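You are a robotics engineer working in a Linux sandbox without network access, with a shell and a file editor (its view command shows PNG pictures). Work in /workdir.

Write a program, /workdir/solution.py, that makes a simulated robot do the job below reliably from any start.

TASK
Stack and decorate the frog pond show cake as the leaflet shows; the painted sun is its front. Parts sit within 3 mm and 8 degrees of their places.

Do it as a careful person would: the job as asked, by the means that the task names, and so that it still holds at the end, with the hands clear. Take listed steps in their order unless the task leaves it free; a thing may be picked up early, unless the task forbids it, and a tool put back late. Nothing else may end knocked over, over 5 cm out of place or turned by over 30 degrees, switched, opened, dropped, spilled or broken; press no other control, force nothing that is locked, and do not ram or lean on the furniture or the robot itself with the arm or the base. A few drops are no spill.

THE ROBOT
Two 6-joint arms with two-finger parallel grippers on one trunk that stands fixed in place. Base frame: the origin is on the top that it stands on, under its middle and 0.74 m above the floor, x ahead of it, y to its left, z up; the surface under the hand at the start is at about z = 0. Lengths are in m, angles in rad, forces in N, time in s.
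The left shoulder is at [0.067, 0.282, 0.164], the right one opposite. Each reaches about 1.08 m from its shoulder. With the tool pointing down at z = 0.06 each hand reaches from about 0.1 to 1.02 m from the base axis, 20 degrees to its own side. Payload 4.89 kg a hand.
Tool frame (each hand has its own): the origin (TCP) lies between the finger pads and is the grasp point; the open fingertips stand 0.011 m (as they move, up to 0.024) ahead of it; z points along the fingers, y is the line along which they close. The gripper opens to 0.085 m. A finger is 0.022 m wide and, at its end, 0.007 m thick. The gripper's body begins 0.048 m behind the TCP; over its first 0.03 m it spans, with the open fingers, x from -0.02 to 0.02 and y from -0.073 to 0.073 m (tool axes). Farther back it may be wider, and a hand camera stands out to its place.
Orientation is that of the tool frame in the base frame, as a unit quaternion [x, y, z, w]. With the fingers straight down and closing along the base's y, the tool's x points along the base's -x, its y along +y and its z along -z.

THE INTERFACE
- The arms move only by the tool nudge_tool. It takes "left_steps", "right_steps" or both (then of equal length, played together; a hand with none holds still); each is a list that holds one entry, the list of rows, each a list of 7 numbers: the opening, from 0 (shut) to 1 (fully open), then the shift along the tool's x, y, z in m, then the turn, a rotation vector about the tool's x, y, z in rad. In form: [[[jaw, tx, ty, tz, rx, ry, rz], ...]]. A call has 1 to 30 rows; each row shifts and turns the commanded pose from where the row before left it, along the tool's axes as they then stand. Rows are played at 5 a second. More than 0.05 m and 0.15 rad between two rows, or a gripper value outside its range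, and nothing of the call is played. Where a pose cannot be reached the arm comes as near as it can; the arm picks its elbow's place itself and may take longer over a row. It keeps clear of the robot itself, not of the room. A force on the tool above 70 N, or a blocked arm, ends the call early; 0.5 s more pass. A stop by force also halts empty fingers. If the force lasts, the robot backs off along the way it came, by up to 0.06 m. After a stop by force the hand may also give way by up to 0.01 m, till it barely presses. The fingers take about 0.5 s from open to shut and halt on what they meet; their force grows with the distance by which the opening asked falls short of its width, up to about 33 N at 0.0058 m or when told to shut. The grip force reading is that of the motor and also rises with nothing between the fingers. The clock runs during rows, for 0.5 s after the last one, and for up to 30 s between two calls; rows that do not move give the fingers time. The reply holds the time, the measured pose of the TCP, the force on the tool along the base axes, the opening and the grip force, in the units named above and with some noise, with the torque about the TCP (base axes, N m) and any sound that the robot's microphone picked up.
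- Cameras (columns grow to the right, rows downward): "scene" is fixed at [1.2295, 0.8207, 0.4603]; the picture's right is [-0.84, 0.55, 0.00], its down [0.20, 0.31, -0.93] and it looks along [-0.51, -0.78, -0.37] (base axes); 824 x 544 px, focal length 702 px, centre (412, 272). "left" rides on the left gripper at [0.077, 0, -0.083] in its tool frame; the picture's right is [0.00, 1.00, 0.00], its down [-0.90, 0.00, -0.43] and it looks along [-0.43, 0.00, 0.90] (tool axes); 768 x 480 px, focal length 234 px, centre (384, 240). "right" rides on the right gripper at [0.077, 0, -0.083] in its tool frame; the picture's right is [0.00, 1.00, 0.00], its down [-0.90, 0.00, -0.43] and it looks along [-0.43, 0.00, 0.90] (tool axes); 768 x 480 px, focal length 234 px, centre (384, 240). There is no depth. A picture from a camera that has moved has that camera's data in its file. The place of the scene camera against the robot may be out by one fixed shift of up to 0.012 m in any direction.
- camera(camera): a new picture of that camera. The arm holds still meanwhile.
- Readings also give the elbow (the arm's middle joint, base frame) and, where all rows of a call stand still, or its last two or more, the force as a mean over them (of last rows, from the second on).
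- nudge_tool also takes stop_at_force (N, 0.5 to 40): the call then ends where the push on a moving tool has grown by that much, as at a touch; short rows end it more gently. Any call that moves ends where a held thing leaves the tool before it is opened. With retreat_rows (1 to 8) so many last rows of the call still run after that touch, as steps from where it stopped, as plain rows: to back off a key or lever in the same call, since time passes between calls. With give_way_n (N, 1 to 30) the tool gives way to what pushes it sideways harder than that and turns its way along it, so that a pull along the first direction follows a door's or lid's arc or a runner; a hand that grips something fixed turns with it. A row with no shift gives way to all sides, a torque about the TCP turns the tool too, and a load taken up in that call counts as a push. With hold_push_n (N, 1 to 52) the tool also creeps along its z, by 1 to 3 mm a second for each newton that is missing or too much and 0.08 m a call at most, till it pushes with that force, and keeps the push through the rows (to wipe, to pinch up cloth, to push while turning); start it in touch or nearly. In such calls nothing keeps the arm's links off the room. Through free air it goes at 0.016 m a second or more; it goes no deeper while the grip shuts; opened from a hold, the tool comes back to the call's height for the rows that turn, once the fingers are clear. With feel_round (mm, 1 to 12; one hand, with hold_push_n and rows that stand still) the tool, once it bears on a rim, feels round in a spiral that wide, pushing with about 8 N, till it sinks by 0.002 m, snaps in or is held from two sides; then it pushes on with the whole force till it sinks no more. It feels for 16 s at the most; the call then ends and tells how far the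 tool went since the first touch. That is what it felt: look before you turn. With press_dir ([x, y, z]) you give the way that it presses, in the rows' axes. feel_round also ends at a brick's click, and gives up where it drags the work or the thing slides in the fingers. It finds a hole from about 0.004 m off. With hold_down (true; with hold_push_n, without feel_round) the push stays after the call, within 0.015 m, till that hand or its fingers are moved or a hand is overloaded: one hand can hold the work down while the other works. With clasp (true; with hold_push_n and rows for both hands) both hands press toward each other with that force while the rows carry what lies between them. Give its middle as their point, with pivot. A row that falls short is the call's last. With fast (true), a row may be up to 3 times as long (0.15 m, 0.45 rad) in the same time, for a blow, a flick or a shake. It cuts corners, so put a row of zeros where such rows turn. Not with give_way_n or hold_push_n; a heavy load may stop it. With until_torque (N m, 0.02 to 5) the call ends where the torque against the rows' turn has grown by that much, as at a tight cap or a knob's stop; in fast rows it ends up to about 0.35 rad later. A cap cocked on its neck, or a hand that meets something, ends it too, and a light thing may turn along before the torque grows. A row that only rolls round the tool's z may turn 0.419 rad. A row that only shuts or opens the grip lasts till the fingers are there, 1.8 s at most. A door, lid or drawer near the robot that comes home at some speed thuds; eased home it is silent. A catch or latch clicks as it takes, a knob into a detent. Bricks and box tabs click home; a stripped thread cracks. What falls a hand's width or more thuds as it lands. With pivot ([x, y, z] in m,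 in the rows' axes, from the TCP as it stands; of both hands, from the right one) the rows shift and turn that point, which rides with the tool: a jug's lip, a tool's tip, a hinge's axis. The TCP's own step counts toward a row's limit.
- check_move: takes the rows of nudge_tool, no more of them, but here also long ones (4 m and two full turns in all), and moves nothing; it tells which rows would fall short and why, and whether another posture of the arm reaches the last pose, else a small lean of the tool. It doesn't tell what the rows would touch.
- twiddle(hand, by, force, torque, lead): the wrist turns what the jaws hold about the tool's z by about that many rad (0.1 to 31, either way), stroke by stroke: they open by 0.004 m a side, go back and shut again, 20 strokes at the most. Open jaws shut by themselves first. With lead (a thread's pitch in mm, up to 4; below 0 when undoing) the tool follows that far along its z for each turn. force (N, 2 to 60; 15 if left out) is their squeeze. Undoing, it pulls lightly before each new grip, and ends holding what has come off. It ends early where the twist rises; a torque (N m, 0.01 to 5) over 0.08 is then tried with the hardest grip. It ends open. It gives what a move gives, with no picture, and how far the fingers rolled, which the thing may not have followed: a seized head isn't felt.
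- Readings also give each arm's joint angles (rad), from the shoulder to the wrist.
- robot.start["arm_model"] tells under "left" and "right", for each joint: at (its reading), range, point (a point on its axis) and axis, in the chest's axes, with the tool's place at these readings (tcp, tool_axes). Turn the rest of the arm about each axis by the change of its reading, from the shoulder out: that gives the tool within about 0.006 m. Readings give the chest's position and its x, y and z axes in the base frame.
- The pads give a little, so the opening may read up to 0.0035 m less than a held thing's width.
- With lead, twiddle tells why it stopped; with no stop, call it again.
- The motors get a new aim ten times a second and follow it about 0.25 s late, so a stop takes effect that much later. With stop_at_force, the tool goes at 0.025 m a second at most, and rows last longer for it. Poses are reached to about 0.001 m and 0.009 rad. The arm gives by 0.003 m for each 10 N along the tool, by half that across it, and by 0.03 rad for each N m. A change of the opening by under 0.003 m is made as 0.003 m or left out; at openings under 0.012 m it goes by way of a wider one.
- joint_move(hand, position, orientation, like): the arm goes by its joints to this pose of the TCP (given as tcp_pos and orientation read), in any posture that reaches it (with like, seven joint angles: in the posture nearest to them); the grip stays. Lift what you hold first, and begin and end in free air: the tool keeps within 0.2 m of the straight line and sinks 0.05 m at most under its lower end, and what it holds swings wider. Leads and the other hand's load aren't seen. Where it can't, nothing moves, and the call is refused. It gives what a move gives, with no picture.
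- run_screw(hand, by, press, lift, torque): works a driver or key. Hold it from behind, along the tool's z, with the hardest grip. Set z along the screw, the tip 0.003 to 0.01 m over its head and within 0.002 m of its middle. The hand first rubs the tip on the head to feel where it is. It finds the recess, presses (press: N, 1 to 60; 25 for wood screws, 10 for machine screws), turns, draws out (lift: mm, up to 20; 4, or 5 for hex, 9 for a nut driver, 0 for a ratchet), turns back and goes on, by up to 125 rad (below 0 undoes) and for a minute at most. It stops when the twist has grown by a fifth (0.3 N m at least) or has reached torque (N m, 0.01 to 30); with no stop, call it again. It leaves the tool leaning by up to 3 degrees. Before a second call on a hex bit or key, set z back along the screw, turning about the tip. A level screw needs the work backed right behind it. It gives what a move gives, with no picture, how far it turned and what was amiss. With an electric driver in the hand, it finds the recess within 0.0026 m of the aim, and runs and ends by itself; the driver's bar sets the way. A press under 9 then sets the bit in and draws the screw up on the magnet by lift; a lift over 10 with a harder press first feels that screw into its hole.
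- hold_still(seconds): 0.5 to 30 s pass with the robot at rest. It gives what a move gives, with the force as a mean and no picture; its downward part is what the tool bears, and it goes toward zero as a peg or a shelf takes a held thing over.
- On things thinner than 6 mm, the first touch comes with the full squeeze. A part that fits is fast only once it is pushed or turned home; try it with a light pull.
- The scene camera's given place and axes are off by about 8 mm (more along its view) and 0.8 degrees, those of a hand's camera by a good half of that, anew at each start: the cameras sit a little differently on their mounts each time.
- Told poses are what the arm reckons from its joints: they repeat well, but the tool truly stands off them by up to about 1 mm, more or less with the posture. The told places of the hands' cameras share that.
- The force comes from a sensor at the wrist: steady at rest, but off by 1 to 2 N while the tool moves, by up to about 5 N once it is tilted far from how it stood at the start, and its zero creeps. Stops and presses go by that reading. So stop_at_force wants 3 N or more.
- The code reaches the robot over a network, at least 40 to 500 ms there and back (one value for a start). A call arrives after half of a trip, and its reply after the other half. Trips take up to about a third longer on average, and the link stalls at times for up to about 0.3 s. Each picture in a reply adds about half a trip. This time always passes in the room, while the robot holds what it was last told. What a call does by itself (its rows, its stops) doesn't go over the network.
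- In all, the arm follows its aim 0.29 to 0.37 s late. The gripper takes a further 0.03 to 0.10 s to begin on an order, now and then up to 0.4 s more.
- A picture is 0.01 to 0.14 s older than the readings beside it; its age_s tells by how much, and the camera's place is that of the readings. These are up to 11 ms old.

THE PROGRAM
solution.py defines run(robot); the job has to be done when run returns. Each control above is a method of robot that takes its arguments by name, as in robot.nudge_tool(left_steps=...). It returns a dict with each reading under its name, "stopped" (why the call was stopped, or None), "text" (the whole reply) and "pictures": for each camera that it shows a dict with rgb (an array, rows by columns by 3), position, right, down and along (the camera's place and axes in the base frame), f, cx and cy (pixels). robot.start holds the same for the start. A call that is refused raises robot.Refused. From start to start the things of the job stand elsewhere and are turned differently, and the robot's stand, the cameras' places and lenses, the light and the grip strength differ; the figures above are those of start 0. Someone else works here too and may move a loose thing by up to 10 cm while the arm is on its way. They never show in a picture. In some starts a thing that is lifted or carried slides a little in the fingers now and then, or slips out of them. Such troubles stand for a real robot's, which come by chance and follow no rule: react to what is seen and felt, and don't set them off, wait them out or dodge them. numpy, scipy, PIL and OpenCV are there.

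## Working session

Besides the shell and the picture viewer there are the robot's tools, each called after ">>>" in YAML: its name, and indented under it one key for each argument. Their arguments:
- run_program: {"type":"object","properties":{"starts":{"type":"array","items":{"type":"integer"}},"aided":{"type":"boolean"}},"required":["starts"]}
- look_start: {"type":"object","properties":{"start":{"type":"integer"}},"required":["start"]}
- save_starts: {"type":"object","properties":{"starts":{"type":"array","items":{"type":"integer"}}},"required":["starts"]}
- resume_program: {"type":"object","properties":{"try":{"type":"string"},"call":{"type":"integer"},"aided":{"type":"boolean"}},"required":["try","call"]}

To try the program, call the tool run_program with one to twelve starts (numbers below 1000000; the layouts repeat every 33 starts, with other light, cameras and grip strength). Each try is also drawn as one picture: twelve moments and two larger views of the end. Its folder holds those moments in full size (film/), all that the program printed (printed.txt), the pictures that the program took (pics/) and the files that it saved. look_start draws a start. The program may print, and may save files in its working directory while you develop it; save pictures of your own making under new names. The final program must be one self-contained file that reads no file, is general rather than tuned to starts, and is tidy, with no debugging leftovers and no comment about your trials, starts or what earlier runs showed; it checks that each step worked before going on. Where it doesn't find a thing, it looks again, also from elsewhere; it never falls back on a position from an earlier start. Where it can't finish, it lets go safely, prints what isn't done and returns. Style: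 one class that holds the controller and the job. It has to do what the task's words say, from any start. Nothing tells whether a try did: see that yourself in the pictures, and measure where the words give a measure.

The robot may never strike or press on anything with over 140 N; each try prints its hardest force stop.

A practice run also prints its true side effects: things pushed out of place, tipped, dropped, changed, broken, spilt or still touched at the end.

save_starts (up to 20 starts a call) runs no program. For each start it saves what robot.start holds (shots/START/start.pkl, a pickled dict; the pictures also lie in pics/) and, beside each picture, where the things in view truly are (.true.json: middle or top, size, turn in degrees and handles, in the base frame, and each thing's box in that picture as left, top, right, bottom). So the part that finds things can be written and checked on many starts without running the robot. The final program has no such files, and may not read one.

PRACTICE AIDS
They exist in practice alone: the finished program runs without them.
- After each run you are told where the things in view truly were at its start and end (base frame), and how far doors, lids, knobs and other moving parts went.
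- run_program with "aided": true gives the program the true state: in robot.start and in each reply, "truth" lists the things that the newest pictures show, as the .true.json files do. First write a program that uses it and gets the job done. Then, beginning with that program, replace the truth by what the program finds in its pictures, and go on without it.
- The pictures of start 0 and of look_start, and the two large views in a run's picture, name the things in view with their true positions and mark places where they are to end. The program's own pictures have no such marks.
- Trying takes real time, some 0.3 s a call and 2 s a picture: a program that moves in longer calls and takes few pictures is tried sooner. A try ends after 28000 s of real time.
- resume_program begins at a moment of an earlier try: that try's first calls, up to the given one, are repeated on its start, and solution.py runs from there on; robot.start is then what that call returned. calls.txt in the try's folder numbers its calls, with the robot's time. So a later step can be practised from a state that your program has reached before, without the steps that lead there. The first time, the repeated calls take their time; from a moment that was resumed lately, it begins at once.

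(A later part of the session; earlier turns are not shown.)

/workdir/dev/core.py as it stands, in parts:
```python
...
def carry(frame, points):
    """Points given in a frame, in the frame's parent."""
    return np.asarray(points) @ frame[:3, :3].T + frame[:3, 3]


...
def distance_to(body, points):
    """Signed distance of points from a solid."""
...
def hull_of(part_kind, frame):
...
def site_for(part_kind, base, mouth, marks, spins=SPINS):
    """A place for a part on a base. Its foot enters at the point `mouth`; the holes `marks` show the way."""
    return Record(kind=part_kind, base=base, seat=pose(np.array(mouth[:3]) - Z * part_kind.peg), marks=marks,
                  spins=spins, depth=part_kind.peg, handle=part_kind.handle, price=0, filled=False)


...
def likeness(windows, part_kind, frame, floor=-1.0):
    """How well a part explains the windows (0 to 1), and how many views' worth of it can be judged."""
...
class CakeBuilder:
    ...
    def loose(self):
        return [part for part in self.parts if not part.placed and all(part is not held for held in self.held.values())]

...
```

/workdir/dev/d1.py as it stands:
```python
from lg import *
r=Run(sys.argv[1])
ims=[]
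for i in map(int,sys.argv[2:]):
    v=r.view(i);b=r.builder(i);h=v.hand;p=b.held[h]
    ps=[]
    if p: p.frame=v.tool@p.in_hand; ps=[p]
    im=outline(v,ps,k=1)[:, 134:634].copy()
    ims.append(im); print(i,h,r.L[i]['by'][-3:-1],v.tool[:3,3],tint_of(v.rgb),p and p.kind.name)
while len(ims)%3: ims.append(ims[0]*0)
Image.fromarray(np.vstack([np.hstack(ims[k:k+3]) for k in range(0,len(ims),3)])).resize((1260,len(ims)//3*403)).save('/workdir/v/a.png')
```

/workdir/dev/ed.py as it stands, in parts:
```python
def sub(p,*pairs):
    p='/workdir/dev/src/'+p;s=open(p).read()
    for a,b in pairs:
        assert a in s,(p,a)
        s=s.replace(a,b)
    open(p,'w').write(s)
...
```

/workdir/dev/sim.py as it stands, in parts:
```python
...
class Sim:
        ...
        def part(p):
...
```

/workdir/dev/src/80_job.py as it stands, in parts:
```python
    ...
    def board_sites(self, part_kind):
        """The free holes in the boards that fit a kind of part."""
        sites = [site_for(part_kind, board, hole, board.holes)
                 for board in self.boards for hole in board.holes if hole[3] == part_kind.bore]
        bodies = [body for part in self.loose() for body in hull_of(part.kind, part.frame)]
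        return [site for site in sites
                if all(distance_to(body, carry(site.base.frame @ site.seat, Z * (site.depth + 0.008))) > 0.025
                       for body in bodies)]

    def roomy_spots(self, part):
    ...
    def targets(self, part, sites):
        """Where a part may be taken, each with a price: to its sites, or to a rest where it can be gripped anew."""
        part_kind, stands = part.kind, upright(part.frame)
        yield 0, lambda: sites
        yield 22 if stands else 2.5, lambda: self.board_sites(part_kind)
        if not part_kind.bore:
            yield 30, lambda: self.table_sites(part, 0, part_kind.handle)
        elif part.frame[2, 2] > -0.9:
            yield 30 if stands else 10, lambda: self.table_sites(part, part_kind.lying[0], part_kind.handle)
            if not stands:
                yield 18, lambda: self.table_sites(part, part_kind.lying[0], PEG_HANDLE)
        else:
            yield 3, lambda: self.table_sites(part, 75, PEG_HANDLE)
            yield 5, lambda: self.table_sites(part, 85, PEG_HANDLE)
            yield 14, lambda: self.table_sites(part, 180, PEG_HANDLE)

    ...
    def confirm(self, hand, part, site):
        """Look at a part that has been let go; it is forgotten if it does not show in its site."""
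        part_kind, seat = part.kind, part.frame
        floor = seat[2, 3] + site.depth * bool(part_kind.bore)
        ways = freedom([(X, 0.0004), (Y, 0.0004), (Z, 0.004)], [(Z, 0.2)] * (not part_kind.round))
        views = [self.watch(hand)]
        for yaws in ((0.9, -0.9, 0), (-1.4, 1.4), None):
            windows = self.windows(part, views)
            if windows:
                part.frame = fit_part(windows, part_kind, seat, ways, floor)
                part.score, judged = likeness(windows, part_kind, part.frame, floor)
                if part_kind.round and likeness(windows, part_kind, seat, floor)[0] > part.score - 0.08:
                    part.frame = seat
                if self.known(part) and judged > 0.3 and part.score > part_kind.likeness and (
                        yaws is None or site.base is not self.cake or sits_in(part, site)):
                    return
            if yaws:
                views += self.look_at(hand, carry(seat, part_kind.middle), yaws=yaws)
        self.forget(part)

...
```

```bash
cd /workdir/dev; sed -n 243,292p src/80_job.py; cat src/50_parts.py
```

```text
    # ------------------------------------------------------------ picking

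    def pick(self, plan):
        """Look closely at a plan's part, take it and lift it; returns the plan as it was made anew on the way."""
        hand, part, name, views = plan.hand, plan.part, plan.part.kind.name, []
        goal = self.vantage(hand, middle_of(part), yaws=(0.9, -0.9, 0), distance=0.17)
        self.opening[hand] = plan.opening
        for _ in range(5):
            if goal is not None:
                self.travel(hand, goal)
                views = views[-2:] + [self.watch(hand)]
                if not self.locate(hand, part, views):
                    self.forget(part)
                    raise Setback(f"the {name} is not where it was")
                if len(self.missing()) > self.unseen:
                    raise Setback("a part has been moved")
            plan = plan.again()
            if plan is None:
                raise Setback(f"there is no grip on the {name}")
            goal, self.opening[hand] = backed(plan.tool, HOVER), plan.opening
            if len(views) > 1 and len(line(self.tool(hand), goal, 0.012, 0.3)) <= 1:
                break
        self.travel(hand, goal)
        self.move(hand, line(goal, plan.tool, 0.012), stop_at_force=10)
        self.settle(hand, plan.tool, 0.5 * MM)
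        self.picked_at = self.tool(hand)
        part.in_hand = part.as_picked = shifted(plan.in_hand, (inverse(self.picked_at) @ plan.tool)[:3, 3] * (1, 0, 1))
        self.held[hand] = part
        self.set_opening(hand, 0)
        if not plan.widths[0] < self.gap(hand) < plan.widths[1]:
            self.release(hand, plan.opening)
            self.forget(part)
            raise Setback(f"what the hand closed on is not as wide as a {name}")
        self.shift(hand, Z * LIFT, still=0)
        if not self.holds(hand):
            raise Setback(f"the {name} was missed")
        return plan

    def holds(self, hand):
        return self.gap(hand) > 0.0015

    def check_grip(self, hand, view, floor=-1.0):
        """Fit the held part's place in the hand to a view; returns how far its tip has moved aside."""
        part, tool = self.held[hand], self.tool(hand)
        part_kind, before = part.kind, tool @ part.in_hand
        windows = self.windows(part, [view], before)
        if likeness(windows, part_kind, before, floor)[1] < 0.2:
            return 0.0
        across, pivot = tool[:3, 1], carry(before, Z * part_kind.handle.height)
# ---------------------------------------------------------------- finding parts

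WINDOW, FINE = 64, 3


def lens(view):
    return np.array([[view.f, 0, view.centre[0]], [0, view.f, view.centre[1]], [0, 0, 1]])


def telling(view, shape, step, colours, bodies, middle=None):
    """Per colour, the pixels (every `step`th) where known solids neither show it nor hide `middle`."""
    origin = view.frame[:3, 3]
    rows, columns = np.mgrid[step // 2:shape[0]:step, step // 2:shape[1]:step]
    rays = np.column_stack([columns.ravel(), rows.ravel(), np.ones(rows.size)])
    rays = rays @ (view.frame[:3, :3] @ np.linalg.inv(lens(view))).T
    rays /= np.linalg.norm(rays, axis=1, keepdims=True)
    depth = np.full(len(rays), np.inf)
    tells = np.tile([colour in ("green", "magenta", "crimson", "rose") for colour in colours], (len(rays), 1))
    for body in bodies:
        way = body.frame[:3, 3] - origin
        near = np.flatnonzero(way @ way - (rays @ way) ** 2 < (body.reach + 0.004) ** 2)
        if not len(near):
            continue
        distance = entry(body, origin, rays[near], 2 * MM)
        first = distance < depth[near]
        hides = middle is not None and np.diff(
            distance_to(body, np.array([middle, middle + MM * unit(origin - middle)])))[0] < 0
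        depth[near[first]] = distance[first]
        tells[near[first]] = [not hides and colour not in body.colours for colour in colours]
    return tells.reshape(*rows.shape, len(colours))


def shrunk(image):
    return cv2.resize(image, (WINDOW, WINDOW), interpolation=cv2.INTER_AREA).reshape(WINDOW, WINDOW, -1)


def window_on(view, middle, radius, colours, bodies):
    """A close-up from a view round a point: its camera, its colour mattes and where they count."""
    size, way = WINDOW * FINE, middle - view.frame[:3, 3]
    window = Record(frame=pose(view.frame[:3, 3], swing(view.frame[:3, 2], way) @ view.frame[:3, :3]),
                    f=size / 2 * np.linalg.norm(way) / radius, centre=np.full(2, (size - 1) / 2),
                    colours=colours)
    warp = lens(view) @ view.frame[:3, :3].T @ window.frame[:3, :3] @ np.linalg.inv(lens(window))
    colour, free, unclipped = (
        cv2.warpPerspective(image, warp, (size, size), flags=cv2.INTER_LINEAR | cv2.WARP_INVERSE_MAP)
        for image in (view.colour, view.free, view.unclipped))
    window.seen = shrunk(np.dstack([matte(colour, name) for name in colours]))
    sound = shrunk(np.dstack([free & unclipped if name in ("white", "rose", "magenta") else free for name in colours]))
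    window.counts = (telling(window, (size, size), FINE, colours, bodies, middle) & (sound > 0)).astype(np.float32)
    return window


def windows_on(views, middle, radius, colours, bodies, most=4):
    """Close-ups round a point from the nearest views that show it."""
    views = [view for view in views if shows(view, middle, reach=radius / 3)]
    views.sort(key=lambda view: np.linalg.norm(view.frame[:3, 3] - middle))
    return [window_on(view, middle, radius + 8 * MM, colours, bodies) for view in views[:most]]


def drawn(window, part_kind, frame, floor):
    """The mattes that a part would show in a window; what lies below `floor` is hidden."""
    image = np.zeros((WINDOW * FINE, WINDOW * FINE, len(window.colours)), np.uint8)
    points = carry(frame, part_kind.points)
    points[:, 2] = np.maximum(points[:, 2], floor)
    pixels = project(window, points)
    distances = np.linalg.norm(carry(frame, part_kind.middles) - window.frame[:3, 3], axis=1)
    for index in np.argsort(-distances):
        _, colour, share = part_kind.shapes[index]
        paint(image, pixels[part_kind.spans[index]], [255 * share * (name == colour) for name in window.colours])
    return shrunk(image) * np.float32(1 / 255)


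def likeness(windows, part_kind, frame, floor=-1.0):
    """How well a part explains the windows (0 to 1), and how many views' worth of it can be judged."""
    common = either = judged = 0.0
    for window in windows:
        model = drawn(window, part_kind, frame, floor)
        near = cv2.dilate(model.max(2), np.ones((9, 9)))[..., None] > 0.3
        common += (np.minimum(model, window.seen) * window.counts).sum()
        either += (np.maximum(model, window.seen * near) * window.counts).sum()
        judged += (model * window.counts).sum() / max(model.sum(), 1)
    return common / max(either, 1), judged


def freedom(shifts=(), turns=()):
    """Ways for a part to move, as rows of shift and turn; each is given as (direction, leeway)."""
    return np.array([np.append(axis * leeway, (0, 0, 0)) for axis, leeway in shifts]
                    + [np.append((0, 0, 0), axis * leeway) for axis, leeway in turns])


def fit_part(windows, part_kind, frame, ways, floor=-1.0, blurs=(3, 3, 2, 2, 1.2, 1.2, 1.2), pivot=None):
    """Move a part's frame in the given ways until its drawing matches the windows."""
    pivot = carry(frame, part_kind.middle) if pivot is None else pivot
    probes = 0.6 * MM / (np.linalg.norm(ways[:, :3], axis=1)
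                         + np.linalg.norm(ways[:, 3:], axis=1) * part_kind.radius / 2)

    def moved(amounts):
        change = amounts @ ways
        return pose(pivot + change[:3], turn(change[3:])) @ pose(-pivot) @ frame

    def misfit(amounts, blur):
        trial = moved(amounts)
        return np.concatenate([
            cv2.GaussianBlur((drawn(window, part_kind, trial, floor) - window.seen) * window.counts,
                             (0, 0), blur).ravel() for window in windows])

    amounts = np.zeros(len(ways))
    for blur in blurs:
        here = misfit(amounts, blur)
        slopes = np.array([(misfit(amounts + step, blur) - misfit(amounts - step, blur)) / (2 * step.sum())
                           for step in np.diag(probes)])
        curvature = slopes @ slopes.T + np.eye(len(ways))
        step = np.linalg.solve(curvature, -slopes @ here - amounts)
        step /= max(1, np.abs(step / probes).max() / (4 * blur))
        amounts = min((amounts + step * size for size in (0.4, 1, 2)),
                      key=lambda trial: (misfit(trial, blur) ** 2).sum() + trial @ trial)
    return moved(amounts)


def any_way(part_kind, frame, shift=0.02, rise=0.02, tilt=0.5):
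    first, second, axis = frame[:3, :3].T
    turns = [(Z, 0.5), (unit(np.cross(axis, Z)), tilt)] if abs(axis[2]) < 0.9 else [(first, tilt), (second, tilt)]
    return freedom([(X, shift), (Y, shift), (Z, rise)], turns + [(axis, 0.5)] * (not part_kind.round))


def lowest(part_kind, frame):
    """The height at which a part touches what it rests on."""
    points = part_kind.balls[:, :3] if abs(frame[2, 2]) > 0.9 or abs(frame[2, 2]) < 0.1 else part_kind.points
    return carry(frame, points)[:, 2].min()


def attitudes(part_kind):
    """The ways in which a part may have come to rest."""
    spins = [np.eye(3)] if part_kind.round else [turn(Z * spin) for spin in np.arange(8) * np.pi / 4]
    return spins + [turn(Z * yaw) @ turn(Y * np.radians(tilt)) @ spin for tilt in part_kind.lying
                    for yaw in np.arange(1 if tilt == 180 else 8) * np.pi / 4 for spin in spins]


def recognise(views, point, kinds, bodies, ground, again=True):
    """The kind and frame of the part that best explains the views round a point, and how well."""
    colours = tuple(dict.fromkeys(colour for part_kind in kinds for colour in part_kind.colours))
    witnesses = windows_on(views, point, max(part_kind.radius for part_kind in kinds) * 1.2, colours, bodies, 6)
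    windows = witnesses[:3]
    if not windows:
        return None
    floor, ray = ground(point), unit(point - windows[0].frame[:3, 3])
    results = []
    for part_kind in kinds:
        def resting(rotation, depth=0.0):
            frame = pose(point - part_kind.seen_at * rotation[:, 2], rotation)
            return shifted(frame, ray * (floor - depth - lowest(part_kind, frame)) / min(ray[2], -0.4))

        guesses = [resting(rotation) for rotation in attitudes(part_kind)]
        guesses += [resting(guess[:3, :3], part_kind.peg) for guess in guesses if floor > 0.02 and guess[2, 2] > 0.99]
        guesses.sort(key=lambda guess: -likeness(windows, part_kind, guess, floor)[0] - 0.3 * (abs(guess[2, 2]) > 0.99))
        for guess in guesses[:6 if part_kind.round else 16]:
            ways = any_way(part_kind, guess, rise=0.002, tilt=0.1)
            frame = fit_part(windows, part_kind, guess, ways, floor, (3, 3, 2, 1.2))
            score, judged = likeness(witnesses, part_kind, frame, floor)
            score = score * min(judged / 0.6, 1) + min(part_kind.doubt / 2, 0.1) * (frame[2, 2] > 0.98)
            results.append(Record(kind=part_kind, frame=frame, score=score))
    best = max(results, key=lambda result: result.score)
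    centre = carry(best.frame, Z * best.kind.seen_at)
    if again and best.score > 0.3 and (abs(ground(centre) - floor) > 0.004 or np.linalg.norm(centre - point) > 0.012):
        return recognise(views, centre, kinds, bodies, ground, again=False)
    return best


def blobs(views, colour, bodies):
    """Points where a colour shows that known solids do not explain, the surest first."""
    masks = []
    for view in views:
        tells = telling(view, view.free.shape, 3, (colour, "table"), bodies).all(2).astype(np.uint8)
        tells = cv2.erode(cv2.resize(tells, view.free.shape[::-1], interpolation=cv2.INTER_NEAREST), np.ones((3, 3)))
        masks.append(((tells & view.free) > 0, opened(matte(view.colour, colour) * view.unclipped > 0.5, 3)))
    heights = np.arange(0.004, 0.1, 0.003)
    found = []
    for view, (tells, shown) in zip(views, masks):
        _, _, stats, centres = cv2.connectedComponentsWithStats((tells & shown).astype(np.uint8))
        for area, centre in zip(stats[1:, 4], centres[1:]):
            ray = sight(view, centre)
            if ray[2] > -0.35:
                continue
            origin = view.frame[:3, 3]
            reach = min(origin[2] / -ray[2], *(entry(body, origin, ray[None], 0)[0] for body in bodies))
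            distances = reach + heights / ray[2]
            size = area * (distances[5] / view.f) ** 2 * (ray @ view.frame[:3, 2]) ** 3
            if size < 50 * MM ** 2:
                continue
            points = origin + np.outer(distances, ray)
            votes = -0.6 * heights - 2.0 * np.abs(heights - 0.025)
            for other, (other_tells, other_shown) in zip(views, masks):
                if other is not view:
                    pixels = project(other, points)[:, ::-1].T
                    counts, agrees = (ndimage.map_coordinates(mask.view(np.uint8), pixels, order=0)
                                      for mask in (other_tells, other_shown))
                    votes = votes + counts * (1.5 * agrees - 0.5)
            votes = ndimage.gaussian_filter1d(votes, 1.5, mode="nearest")
            found.append((votes.max() + size / 0.0005, points[votes.argmax()]))
    return [point for weight, point in sorted(found, key=lambda item: -item[0]) if weight > -0.2]
```

```bash
cd /workdir/dev; cat src/75_watch.py; cat hooks.py; cat sum.sh sh2.sh; ls /workdir; ls /workdir/tries 2>/dev/null | tail -30
```

```text
    # ------------------------------------------------------------ keeping track

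    def loose(self):
        return [part for part in self.parts if not part.placed and all(part is not held for held in self.held.values())]

    def known(self, part):
        return any(part is other for other in self.parts)

    def forget(self, part):
        point = middle_of(part)
        self.last_seen = np.append(point[:2], self.ground(point))
        self.parts = [other for other in self.parts if other is not part]

    def windows(self, part, views, frame=None):
        middle = carry(part.frame if frame is None else frame, part.kind.middle)
        return windows_on(views, middle, part.kind.radius, part.kind.colours, self.bodies(part))

    def cake_strayed(self, view):
        """Whether a view shows the pond where the cake should not be."""
        tells = telling(view, view.free.shape, 4, ("teal",), self.bodies())[..., 0] & (view.free[2::4, 2::4] > 0)
        stray = opened(tells & (matte(view.colour[2::4, 2::4], "teal") > 0.5), 3)
        return stray.sum() * (4 * (view.frame[2, 3] - CAKE_TOP) / view.f) ** 2 > 400 * MM ** 2

    def move_cake(self, frame):
        """Note a new frame for the cake and for all that it bears."""
        change = frame @ inverse(self.cake.frame)
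        for thing in [self.cake] + [part for part in self.parts if part.placed]:
            thing.frame = change @ thing.frame

    def find_cake_again(self, hand, view):
        """Find the cake in this view or, failing that, from straight above."""
        for attempt in range(4):
            frame, found = cake_in(view, heading(self.cake.frame), self.marks)
            if frame is not None and len(found) < 3:
                frame, found = max([(frame, found), cake_in(view, None, self.marks)], key=lambda fit: len(fit[1]) >= 4)
            if frame is not None and (attempt or len(found) >= 3):
                self.move_cake(pose((*frame[:2, 3], CAKE_TOP), (frame if len(found) >= 3 else self.cake.frame)[:3, :3]))
                if not self.cake_strayed(view) and (len(found) >= 3 or attempt == 3):
                    return
            self.shift(hand, Z * 0.02, still=0)
            view, = self.look_at(hand, self.cake.frame[:3, 3], distance=0.4 - 0.05 * attempt) or [self.look(hand)]
        raise Setback("the cake is not to be seen")

    def check_supports(self, hand, views):
        """Place the cake and the boards anew where these views show them elsewhere."""
        for view in views:
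            for board in self.boards:
                frame = find_board([view], board)
                if frame is not None and len(spot_holes([view], frame, board.holes, 2 * MM)) >= 4:
                    board.frame = frame
            if self.cake_strayed(view):
                self.find_cake_again(hand, view)

    def watch(self, hand):
        """A new view; whatever it shows to have been moved is looked for again."""
        view = self.look(hand)
        if self.cake_strayed(view):
            self.find_cake_again(hand, view)
        for part in self.loose():
            if np.linalg.norm((part.frame - view.frame)[:3, 3]) < 0.3 and self.absent(part, view, 0.15):
                self.forget(part)
        return view

    def absent(self, part, view, least):
        """Whether a view shows a part's place plainly, and what is there is too little like it."""
        score, judged = likeness(self.windows(part, [view]), part.kind, part.frame, self.ground_of(part))
        return judged > 0.7 and score < least

    def locate(self, hand, part, views):
        """Fit a part to close views, adding one at a slant if they leave it in doubt; False if it has gone."""
        if not self.known(part):
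            return False
        if not self.refit(part, views):
            views += self.look_at(hand, middle_of(part), tilt=-0.45 * Y)
            if not self.refit(part, views[-2:]):
                return False
        return not self.absent(part, views[-1], part.kind.likeness)

    def refit(self, part, views):
        """Fit a known part to close views; False if they do not show it there."""
        part_kind, tilts = part.kind, np.radians((0, *part.kind.lying))

        def fitted(start):
            windows, floor = self.windows(part, views, start), self.ground(carry(start, Z * part_kind.seen_at))
            if not windows:
                return 0, start
            free = fit_part(windows, part_kind, start, any_way(part_kind, start, rise=0.003, tilt=0.15), floor)
            score, judged = likeness(windows, part_kind, free, floor)
            fits = [(score - part_kind.doubt, free)]
            for frame in (free, start):
                off, tilt = min((abs(angle_between(Z, frame[:3, 2]) - tilt), tilt) for tilt in tilts)
                if (part_kind.round or not tilt) and (len(fits) == 1 or fits[1][0] < fits[0][0]):
                    rest = self.at_rest(part_kind, windows, frame, tilt, floor)
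                    fits.append((likeness(windows, part_kind, rest, floor)[0] + (frame is free and off < 0.09), rest))
            frame = max(fits, key=lambda fit: fit[0])[1]
            return max(score, likeness(windows, part_kind, frame, floor)[0]) * min(judged / 0.4, 1), frame

        score, frame = fitted(part.frame)
        if score < part_kind.sure + 0.1:
            guess = recognise(views, carry(frame, Z * part_kind.seen_at), kinds_showing(part_kind.signs[0]),
                              self.bodies(part), self.ground)
            if guess and guess.kind is not part_kind and guess.score > score + 0.06:
                return False
            other = fitted(guess.frame) if guess and guess.kind is part_kind else (0, None)
            if other[0] > score + 0.03:
                score, frame = other
        if score < part_kind.likeness:
            return False
        part.score, part.frame = score, frame
        return part_kind is not MIDDLE_TIER or self.fit_tier(part, views)

    def at_rest(self, part_kind, windows, frame, tilt, floor):
        """The best fit of a part that rests at a given tilt, on the floor or in a hole in it."""
        point, axis = carry(frame, Z * part_kind.seen_at), frame[:3, 2]
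        ray, lies = unit(point - windows[0].frame[:3, 3]), abs(np.cos(tilt)) < 0.9
        rotation = turn(Z * (np.arctan2(axis[1], axis[0]) if lies else heading(frame))) @ turn(Y * tilt)
        holes = [carry(base.frame, hole[:3]) for base in self.boards for hole in base.holes]
        holes += [carry(self.cake.frame, hole[:3]) for hole in CAKE_HOLES + CANDLE_HOLES + [FROG_HOLE, DOWEL_TOP]]
        ways = freedom([(X, 0.02), (Y, 0.02)], [(Z, 0.5)] * int(lies or not part_kind.round))
        fits = []
        for foot in [floor] + [floor - part_kind.peg] * int(floor > 0.02 and not tilt):
            start = pose(point - part_kind.seen_at * rotation[:, 2], rotation)
            start = shifted(start, ray * (foot - lowest(part_kind, start)) / min(ray[2], -0.4))
            start = shifted(start, Z * (foot - lowest(part_kind, start)))
            fit = fit_part(windows, part_kind, start, ways, floor, (3, 2, 1.2, 1.2, 1.2))
            in_hole = np.linalg.norm(np.array(holes) - (*fit[:2, 3], floor), axis=1).min() < 4 * MM
            fits.append((likeness(windows, part_kind, fit, floor)[0] + 0.25 * (foot < floor and in_hole), fit))
        return max(fits, key=lambda item: item[0])[1]

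    def fit_tier(self, part, views):
        """Place the middle tier exactly, and find its turn, by its candle holes."""
        fits = [fit_holes(views, spun(part.frame, yaw), TIER_HOLES, (0.006, 0.002), (0.01, 0.01, 0.0003, 0.3))
                for yaw in np.radians(range(0, 90, 10))]
        frame, found = max(fits, key=lambda fit: len(fit[1]))
        if len(found) >= 3:
            part.frame = frame
        return len(found) >= 3



# ---- practice hooks
import pickle, time, traceback
np.set_printoptions(precision=4, suppress=True, linewidth=200)
KINDS = {k.name: k for k, _ in STOCK}
LOG = []; SETBACKS = []
def note(*a):
    with open('notes.txt', 'a') as f: print(*a, file=f)
def snapshot(b):
    ps = [{**vars(p), 'kind': p.kind.name} for p in b.parts]
    for p in ps:
        p.pop('site', None)
    return pickle.loads(pickle.dumps(dict(parts=ps, held={h: next((i for i, p in enumerate(b.parts) if p is b.held[h]), None) for h in HANDS},
        reading={k: v for k, v in b.reading.items() if k not in ('pictures', 'text', 'arm_model')},
        **{k: getattr(b, k) for k in ('opening', 'mount', 'offset', 'cake', 'table', 'leaflet', 'boards', 'marks', 'unseen', 'mishaps')})))
class Spy:
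    def __init__(s, r): s.r = r; s.n = 0; s.start = r.start; s.Refused = r.Refused
    def __getattr__(s, k):
        def f(**kw):
            if s.b.reading['time'] > 2100 or len(SETBACKS) > 11: raise RuntimeError('practice cap')
            o = getattr(s.r, k)(**kw); s.n += 1
            if k == 'camera':
                P = dict(o['pictures'][kw['camera']]); P.pop('rgb')
                LOG.append(dict(n=s.n, hand=kw['camera'], pic=P, by=[f.name for f in traceback.extract_stack()[-5:-1]], state=snapshot(s.b)))
            elif o.get('stopped'): note('  call', s.n, 'STOP', o['stopped'])
            return o
        return f
def run(robot):
    spy = Spy(robot); b = spy.b = CakeBuilder(spy)
    t = time.process_time()
    try:
        main(b)
    except Exception:
        note(traceback.format_exc()); print(traceback.format_exc()[-300:])
    finally:
        LOG.append(dict(n=spy.n, hand=None, state=snapshot(b))); pickle.dump(LOG, open('log.pkl', 'wb'))
        note('cpu', round(time.process_time() - t), 'sim', b.reading['time'], 'calls', spy.n, 'pics', len(LOG))
def traced(name, after):
    f = getattr(CakeBuilder, name)
    def g(self, *a, **k):
        pre = dict(cake=self.cake and self.cake.frame.copy(), ih={h: p and p.in_hand.copy() for h, p in self.held.items()}, n=self.robot.n)
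        if name == 'aim': pre['base'] = a[0].base.frame.copy()
        o = f(self, *a, **k); after(self, o, pre, *a); return o
    setattr(CakeBuilder, name, g)
mm = lambda v: (np.asarray(v) * 1e3).round(1)
dg = lambda f: round(np.degrees(angle_between(Z, f[:3, 2])), 1)
traced("pick", lambda b, o, pre, pl: (lambda h, p: note(f'PICK {pre["n"]}-{b.robot.n} pic{len(LOG)-1}', h, p.kind.name, mm(p.frame[:3, 3]), dg(p.frame), 'sc', round(p.score, 2), 'lean', round(180 - dg(p.in_hand)), 'spin', round(np.degrees(np.arctan2(p.in_hand[1, 1], p.in_hand[1, 0]))), 'gap', mm(b.gap(h)), 'Fz', round(b.force(h)[2], 1)))(pl.hand, pl.part))
traced("check_grip", lambda b, o, pre, h, v, *fl: note(f'  grip pic{len(LOG)-1}', mm((b.held[h].in_hand - pre['ih'][h])[:3, 3]), np.degrees(turn_of(b.held[h].in_hand[:3, :3] @ pre['ih'][h][:3, :3].T)).round(1), 'sc', round(b.held[h].score, 2)))
traced('aim', lambda b, o, pre, s, v: note('  aim', o, mm((s.base.frame - pre['base'])[:3, 3])))
traced('insert', lambda b, o, pre, h, home, d, sh: note('  in', mm((b.tool(h) - home)[:3, 3]), 'F', b.force(h).round(1), 'calls', b.robot.n - pre['n']))
traced('find_cake_again', lambda b, o, pre, h, v: note('CAKE', b.robot.n, mm((b.cake.frame - pre['cake'])[:3, 3])))
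traced('forget', lambda b, o, pre, p: note('FORGET', b.robot.n, f'pic{len(LOG)-1}', p.kind.name, mm(p.frame[:3, 3]), round(p.score, 2)))
traced('confirm', lambda b, o, pre, h, p, s: note('  conf', b.known(p), f'pic{len(LOG)-1}', round(p.score, 2), mm((inverse(s.base.frame @ s.seat) @ p.frame)[:3, 3]), 'cake' if s.base is b.cake else 'BOARD', 't', round(b.reading['time'])))
traced('refit', lambda b, o, pre, p, v: note('  refit', o, p.kind.name, f'pic{len(LOG)-1}', mm(p.frame[:3, 3]), dg(p.frame), round(p.score, 2)))
traced('search', lambda b, o, pre, s, v: note('SEARCH', b.robot.n, f'pic{len(LOG)-1}', 'missing', [k.name for k in b.missing()], 't', round(b.reading['time'])))
traced("choose", lambda b, o, pre, s: note("NOPLAN") if o is None else note('CHOOSE', o.hand, o.part.kind.name, mm(o.part.frame[:3, 3]), dg(o.part.frame), 'cost', round(o.cost, 2), 'cake' if o.sites[0].base is b.cake else 'BOARD' if o.sites[0].depth else 'TABLE', 'cpu', round(time.process_time())))
_print = print
def print(*a, **k):
    _print(*a, **k)
    if not k: note('PRINT', *a); SETBACKS.append(a)
traced('push_leaflet', lambda b, o, pre, h, st, d: note('LEAFLET', h, d, mm((b.leaflet.frame - b.leaflet.home)[:3, 3]), round(np.degrees(heading(b.leaflet.frame) - heading(b.leaflet.home)), 1), b.leaflet.doubt))
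traced('unblock', lambda b, o, pre, s: note('UNBLOCK', o.hand, 'fine' if b.fine else '', 'GRAB' if o.widths[1] == OPEN else '', round(o.cost, 1), 'cpu', round(time.process_time())))
for s in $2; do echo "== $s"; sh sh.sh ../runs/$1_start$s/notes.txt | grep -v "^FORGET [345][0-9] \|^SEARCH [345][0-9] \|^CHOOSE.*cost [345]\...\? cake\|^PICK.* 0.0 sc.*lean [0-3]\|^PRINT.*was stopped" | cut -c1-125; done
# notes from a given line pattern on, compact
sed -n "/$2/,\$p" $1 | sed 's/  call [0-9]* STOP stopped in row [0-9]* (.* hand): the force on the tool changed.*/T/' | grep -v "^ *File\|^  *[\^~]\|Traceback\|^    [a-z*]\|^$\|During\|run_path\|refit True" | uniq -c | sed "s/^ *1 //" | cut -c1-140 | awk '/T$/{printf "%s;", $1=="T"?"T":$1"T"; next}{print}' | head -${3:-70}
__pycache__
dev
pics
runs
shots
solution.py
start0
v
```

```bash
cd /workdir/dev; cat > /tmp/e.py <<'EOF'
from ed import *
sub('80_job.py',
('''        sites = [site_for(part_kind, board, hole, board.holes)
                 for board in self.boards for hole in board.holes if hole[3] == part_kind.bore]
        bodies = [body for part in self.loose() for body in hull_of(part.kind, part.frame)]
        return [site for site in sites
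                if all(distance_to(body, carry(site.base.frame @ site.seat, Z * (site.depth + 0.008))) > 0.025
                       for body in bodies)]
''','''        return self.unoccupied([site_for(part_kind, board, hole, board.holes) for board in self.boards
                                for hole in board.holes if hole[3] == part_kind.bore], 0.025)

    def unoccupied(self, sites, room, but=None):
        """Those sites that have some room round them, free of all loose parts but one."""
        bodies = [body for part in self.loose() if part is not but for body in hull_of(part.kind, part.frame)]
        return [site for site in sites
                if all(distance_to(body, carry(site.base.frame @ site.seat, Z * (site.depth + 0.008))) > room
                       for body in bodies)]
'''),
("        yield 0, lambda: sites\n","        yield 0, lambda: self.unoccupied(sites, part_kind.hull[:, 0].max(), part)\n"),
('''                part.score, judged = likeness(windows, part_kind, part.frame, floor)
                if part_kind.round and''','''                part.score, judged = likeness(windows, part_kind, part.frame, floor)
                part.frame[2, 3] = max(part.frame[2, 3], seat[2, 3])
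                if part_kind.round and'''))
EOF
cp /tmp/e.py e.py; python e.py; sh sh2.sh ../runs/027_start82/notes.txt "PICK.*water lily" 90; cat d10.py; cat lg.py
```

```text
PICK 215-226 pic51 left water lily [579.9  52.7   0. ] 0.0 sc 0.79 lean 0 spin 90 gap 27.6 Fz -0.7
  grip pic52 [ 0.  -0.8 -0.2] [0. 0. 0.] sc 0.71
  aim True [ 0.3 -0.1  0.1]
  in [0.  0.1 0.2] F [ 0.  -0.2  3. ] calls 6
  conf True pic53 0.69 [-0. -0.  0.] cake t 548
CHOOSE left water lily [890.6 214.    0.1] 8.4 cost 1.21 cake cpu 84
PICK 237-245 pic55 left water lily [886.9 212.2   0. ] 0.0 sc 0.73 lean 15 spin 90 gap 27.6 Fz -0.5
  grip pic56 [-0.1 -0.2 -0.5] [-0. -0.  0.] sc 0.75
  aim True [-0.2 -0.1 -0. ]
  in [-0.   0.1  1.5] F [-0.7 -1.   0. ] calls 6
  conf True pic57 0.61 [-0. -0.  0.] cake t 597
CHOOSE left water lily [720.7 253.1   6.4] 10.4 cost 2.59 cake cpu 98
PICK 256-269 pic60 left water lily [719.9 241.4   7.4] 12.2 sc 0.75 lean 0 spin 90 gap 28.0 Fz -1.0
  grip pic61 [-0.  -0.3 -0.2] [-0.  0.  0.] sc 0.72
  aim True [-0.2  0.  -0.1]
T;PRINT setback: the hole was not found
  grip pic62 [ 0.  -0.1  1. ] [0. 0. 0.] sc 0.73
  aim True [ 0.2  0.  -0.1]
6T;PRINT setback: the hole was not found
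  grip pic63 [-0.  -0.1  0.4] [-0. -0. -0.] sc 0.71
  aim True [-0.3  0.1  0.1]
10T;PRINT setback: the hole was not found
  grip pic64 [-0.  -0.2 -0.4] [ 0. -0. -0.] sc 0.65
  aim True [-0.   0.   0.1]
6T;PRINT setback: the hole was not found
T;FORGET 766 pic64 water lily [719.1 240.1   6.9] 0.65
SEARCH 770 pic66 missing [] t 1436
CHOOSE left water lily [720.8 243.    6.8] 7.5 cost 2.88 cake cpu 114
PICK 770-778 pic68 left water lily [720.7 243.    9.1] 6.4 sc 0.74 lean 0 spin 90 gap 27.6 Fz -0.8
  grip pic69 [0.  0.1 0.4] [ 0.1  0.  -0. ] sc 0.67
  aim True [-0.1 -0.   0. ]
20T;  grip pic70 [-0.  -0.1  0.7] [-0.1  0.  -0. ] sc 0.67
  in [4.3 2.  7.3] F [-1.2 -1.5 -0.2] calls 103
  conf True pic71 0.66 [ 0. -0.  0.] cake t 1643
CHOOSE left bulrush [637.3 267.8   8.7] 0.4 cost 0.13 cake cpu 123
PICK 888-897 pic73 left bulrush [637.8 267.2   8.8] 0.0 sc 0.83 lean 0 spin 90 gap 12.0 Fz -1.0
  grip pic74 [-0.  -0.1  0.8] [0. 0. 0.] sc 0.88
  aim True [ 0.3 -0.1 -0. ]
T;  in [-0.1 -0.4 -1.1] F [-0.4 -1.2  0. ] calls 7
  conf True pic75 0.83 [0. 0. 0.] cake t 1684
CHOOSE left bulrush [626.4 327.7   8.5] 1.6 cost 0.04 cake cpu 124
PICK 909-917 pic77 left bulrush [627.7 328.4   8.8] 0.0 sc 0.84 lean 0 spin 90 gap 12.0 Fz -1.2
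  grip pic78 [ 0.  -0.2 -0.4] [ 0. -0.  0.] sc 0.81
  aim True [0.1 0.  0. ]
  in [-0.3 -0.3  0.1] F [-0.7 -0.5  1.2] calls 6
  conf True pic79 0.82 [0. 0. 0.] cake t 1720
CHOOSE left bulrush [620.  392.3   7.9] 2.7 cost 0.15 cake cpu 126
PICK 928-939 pic81 left bulrush [618.2 389.6   8.8] 0.0 sc 0.84 lean 0 spin 90 gap 12.4 Fz -1.3
  grip pic82 [-0.  -0.3  0.5] [ 0. -0.  0.] sc 0.82
  aim True [ 0.2 -0.1  0. ]
  in [-0.4 -0.  -0.5] F [-1.4 -1.   2.8] calls 6
  conf True pic83 0.86 [-0.  0.  0.] cake t 1763
CHOOSE right middle tier [ 677.2 -307.7    2.2] 4.7 cost 0.29 cake cpu 128
PICK 950-959 pic85 right middle tier [ 678.3 -304.4    0.2] 0.0 sc 0.95 lean 0 spin 60 gap 12.0 Fz -2.7
  aim True [-0.5  0.2 -0.2]
  grip pic87 [-0.  -0.1 -1.3] [ 0. -0. -0.] sc 0.89
T;  in [0.1 0.2 1.7] F [-0.8  0.9  4.1] calls 6
  conf True pic88 0.94 [0. 0. 0.] cake t 1808
CHOOSE right small tier [ 888.9 -320.     0.5] 1.5 cost 0.15 cake cpu 130
PICK 972-983 pic90 right small tier [ 889.9 -320.6    0. ] 0.0 sc 0.95 lean 15 spin 75 gap 53.2 Fz -1.5
  grip pic91 [-0.  -0.1 -0.2] [ 0. -0. -0.] sc 0.96
  aim True [ 1.3 -0.6  0. ]
  in [0.5 0.  0.6] F [-0.1 -0.2  2.4] calls 6
  conf True pic92 0.8 [0. 0. 0.] cake t 1855
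CHOOSE left frog [903.2 458.8  -0.5] 9.2 cost 0.61 cake cpu 132
PICK 994-1004 pic94 left frog [901.5 454.    0. ] 0.0 sc 0.97 lean 0 spin -60 gap 35.2 Fz -0.9
  grip pic95 [0.  0.7 0.6] [ 0.1 -0.  -0. ] sc 0.96
  aim True [ 0.2 -0.3  0.1]
  in [ 0.1  0.2 -0.4] F [-0.8 -0.8  1.5] calls 6
  conf True pic96 0.97 [-0.   0.1 -0.3] cake t 1905
CHOOSE right candle [ 851.6 -178.    12.2] 1.0 cost 0.67 cake cpu 137
PICK 1016-1026 pic98 right candle [ 851.3 -179.1   12.4] 0.0 sc 0.73 lean 10 spin 90 gap 10.0 Fz 0.1
  grip pic99 [ 0.1 -0.   0.4] [-0.  0.  0.] sc 0.7
  aim True [-0.2  0.2  0. ]
  in [ 0.1 -0.2  0.3] F [-0.8 -0.3  3.2] calls 6
  conf True pic102 0.78 [-0. -0.  0.] cake t 1959
CHOOSE right candle [ 905.4 -177.4   11.8] 0.9 cost 0.68 cake cpu 144
PICK 1041-1049 pic104 right candle [ 905.3 -178.4   12.4] 0.0 sc 0.72 lean 10 spin 90 gap 10.0 Fz -0.2
  grip pic105 [0.2 0.2 0.9] [-0. -0.  0.] sc 0.69
  aim True [-0.1 -0.4  0. ]
  in [-0.2 -0.1 -0.9] F [-1.4  0.2  3.2] calls 4
  conf True pic107 0.74 [ 0.  0. -0.] cake t 2005
CHOOSE right candle [ 850.7 -123.7   12.2] 1.2 cost 0.39 cake cpu 151
PICK 1061-1072 pic109 right candle [ 850.8 -125.2   12.4] 0.0 sc 0.74 lean 0 spin 90 gap 10.0 Fz -0.6
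  grip pic110 [-0.   0.1  1.5] [-0.  0. -0.] sc 0.71
  aim True [ 0.2 -0.3 -0. ]
T;  in [-0.3 -0.2 -0.9] F [-0.4 -0.3  0.7] calls 7
  conf True pic111 0.65 [-0. -0.  0.] cake t 2053
CHOOSE right candle [ 904.1 -123.7   11.9] 1.1 cost 0.38 cake cpu 158
PICK 1084-1092 pic113 right candle [ 904.6 -124.3   12.4] 0.0 sc 0.71 lean 5 spin 90 gap 10.0 Fz -0.5
from lg import *
r=Run(sys.argv[1]);ims=[]
for a in sys.argv[2:]:
    i=int(a);v=r.view(i);b=r.builder(i);h=v.hand;p=b.held[h]
    if p:
        p.frame=v.tool@p.in_hand; q=r.builder(i+1).held[h]
        pt=carry(p.frame,p.kind.middle);print(i,'in_hand',p.in_hand[:3,3],round(180-deg(p.in_hand)),'tool',v.tool[:3,3],v.tool[:3,2], 'gap',b.gap(h))
    else:
        q=r.builder(i+1).held[h]
        b2=r.builder(i+1); p=min(b.parts,key=lambda p:np.linalg.norm(p.frame[:3,3]-q.frame[:3,3])) if q else min(b.parts,key=lambda p:np.linalg.norm(p.frame[:2,3]-v.tool[:2,3]));p=q or p
        pt=carry(p.frame,p.kind.middle)
    ims.append(np.vstack([crop(v,pt,0.045,[],260),crop(v,pt,0.045,[p],260)]))
Image.fromarray(np.hstack(ims)).save('/workdir/v/a.png')
from core import *
import core,pickle,glob,json,os,sys,time
from PIL import Image
from vu import sheet
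np.set_printoptions(precision=4,suppress=True,linewidth=200)
KINDS={k.name:k for k,_ in STOCK}
class Fake:
    def __init__(s,st,pic): s.start=st['reading'];s.pic=pic
    def camera(s,camera): return {'pictures':{camera:s.pic}}
class Run:
    def __init__(s,name):
        s.dir=sorted(glob.glob(f'/workdir/runs/{name}'))[-1];s.L=pickle.load(open(s.dir+'/log.pkl','rb'))
        s.files=sorted((f for f in glob.glob(s.dir+'/pics/*.png') if not os.path.basename(f).startswith('000_')),key=lambda f:int(os.path.basename(f).split('_')[0]))
    def builder(s,i=-1,pic=None):
        st=pickle.loads(pickle.dumps(s.L[i]['state']));b=CakeBuilder(Fake(st,pic))
        for k in('opening','mount','offset','cake','table','leaflet','boards','marks','unseen','mishaps'):
            if k in st: setattr(b,k,st[k])
        if isinstance(b.leaflet,np.ndarray): b.leaflet=Record(frame=b.leaflet,doubt=0.002)
        b.parts=[Record(**{**p,'kind':KINDS[p['kind']]}) for p in st['parts']]
        if b.leaflet and not hasattr(b.leaflet,"home"): b.leaflet.home=b.leaflet.frame
        b.held={h:None if j is None else b.parts[j] for h,j in st['held'].items()}
        return b
    def rgb(s,i): return np.array(Image.open(s.files[i]).convert('RGB'))
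    def view(s,i):
        e=s.L[i];pic=dict(e['pic'],rgb=s.rgb(i));b=s.builder(i,pic);f=s.L[-1]['state'];b.mount,b.offset=f['mount'],f['offset']
        v=b.look(e['hand']) if e['hand']!='scene' else view_of(pic);v.rgb=pic['rgb'];v.hand=e['hand']
        if e['hand']!='scene': v.tool=b.tool(e['hand'])
        return v
def outline(v,parts=(),bodies=(),k=2):
    im=cv2.resize(v.rgb,None,fx=k,fy=k,interpolation=cv2.INTER_CUBIC)
    def poly(P,c):
        if ((P-v.frame[:3,3])@v.frame[:3,2]).min()<0.02: return
        px=(project(v,P)+.5)*k-.5;cv2.polylines(im,[cv2.convexHull((np.clip(px,-3000,3000)*8).astype(np.int32))],True,c,1,cv2.LINE_AA,3)
    for p in parts:
        for sh in p.kind.shapes: poly(carry(p.frame,sh[0]),(0,0,255))
    for b in bodies:
        h=b.half;poly(carry(b.frame,np.vstack([ring(h[0],-h[1]),ring(h[0],h[1])]) if len(h)==2 else h*(2*np.indices((2,2,2)).reshape(3,-1).T-1)),(255,0,0))
    return im
def crop(v,pt,size=0.05,parts=(),px=300):
    c=project(v,pt);r=size*v.f/np.linalg.norm(pt-v.frame[:3,3]);k=px/(2*r)
    w=Record(frame=v.frame,f=v.f*k,centre=(v.centre-c)*k+px/2)
    w.rgb=cv2.warpAffine(v.rgb,np.array([[k,0,px/2-k*c[0]],[0,k,px/2-k*c[1]]]),(px,px),flags=cv2.INTER_CUBIC)
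    return outline(w,parts,k=1)
def deg(f): return round(np.degrees(angle_between(Z,f[:3,2])),1)
def tri(obs):
    A=np.zeros((3,3));b=np.zeros(3)
    for v,px in obs:
        d=sight(v,np.array(px,float));M=np.eye(3)-np.outer(d,d);A+=M;b+=M@v.frame[:3,3]
    return np.linalg.solve(A,b)
def panel(v,p,bodies,floor=-1,px=192):
    m=carry(p.frame,p.kind.middle);w=window_on(v,m,p.kind.radius+8*MM,p.kind.colours,bodies)
    warp=lens(v)@v.frame[:3,:3].T@w.frame[:3,:3]@np.linalg.inv(lens(w))
    rgb=cv2.warpPerspective(v.rgb,warp,(192,192),flags=cv2.INTER_CUBIC|cv2.WARP_INVERSE_MAP);rgb=(255*(rgb/255.)**0.7).astype(np.uint8)
    def c(a): a=np.dstack([a,np.zeros((WINDOW,WINDOW,3))])[...,:3];return cv2.resize((a*200).astype(np.uint8)+(50*(1-w.counts.min(2)))[...,None].astype(np.uint8),(192,192),interpolation=cv2.INTER_LINEAR)
    return cv2.resize(np.vstack([rgb,c(w.seen),c(drawn(w,p.kind,p.frame,floor))]),(px,3*px))
def truth(start):
    T=[]
    for f in glob.glob(f'/workdir/shots/{start%33}/pics/*.true.json'):
        for t in json.load(open(f))['things']:
            if not any(t['name']==u['name'] and t['centre']==u['centre'] for u in T): T.append(t)
    return T
def picks(r):
    """(pic index of last pick view, hand, kind) from the notes"""
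    import re
    return [(int(m[1]),m[2],m[3].strip()) for m in re.finditer(r'PICK \S+ pic(\d+) (\w+) ([a-z ]+)\[',open(r.dir+'/notes.txt').read())]
```

```bash
cd /workdir/dev; python d10.py 027_start82 52 58 60 61 63 68 69; cp ../v/a.png ../v/b.png; python d1.py 027_start82 59 61
```

```text
52 in_hand [-0.0005  0.      0.0456] 0 tool [0.8081 0.0312 0.1663] [-0.0063 -0.0004 -1.    ] gap 0.0276
61 in_hand [0.0057 0.     0.0482] 0 tool [0.7857 0.1202 0.1709] [-0.0005  0.0019 -1.    ] gap 0.028
63 in_hand [ 0.0057 -0.0004  0.049 ] 0 tool [0.7794 0.123  0.1715] [ 0. -0. -1.] gap 0.028
69 in_hand [-0.0059  0.      0.0483] 0 tool [0.7861 0.1204 0.1698] [-0.0035  0.0053 -1.    ] gap 0.0276
59 left ['pick', 'watch'] [0.7229 0.2392 0.0881] [  0.2164  -0.0172 173.    ] None
61 left ['deliver', 'put'] [0.7857 0.1202 0.1709] [  0.1965  -0.0181 189.    ] water lily
```

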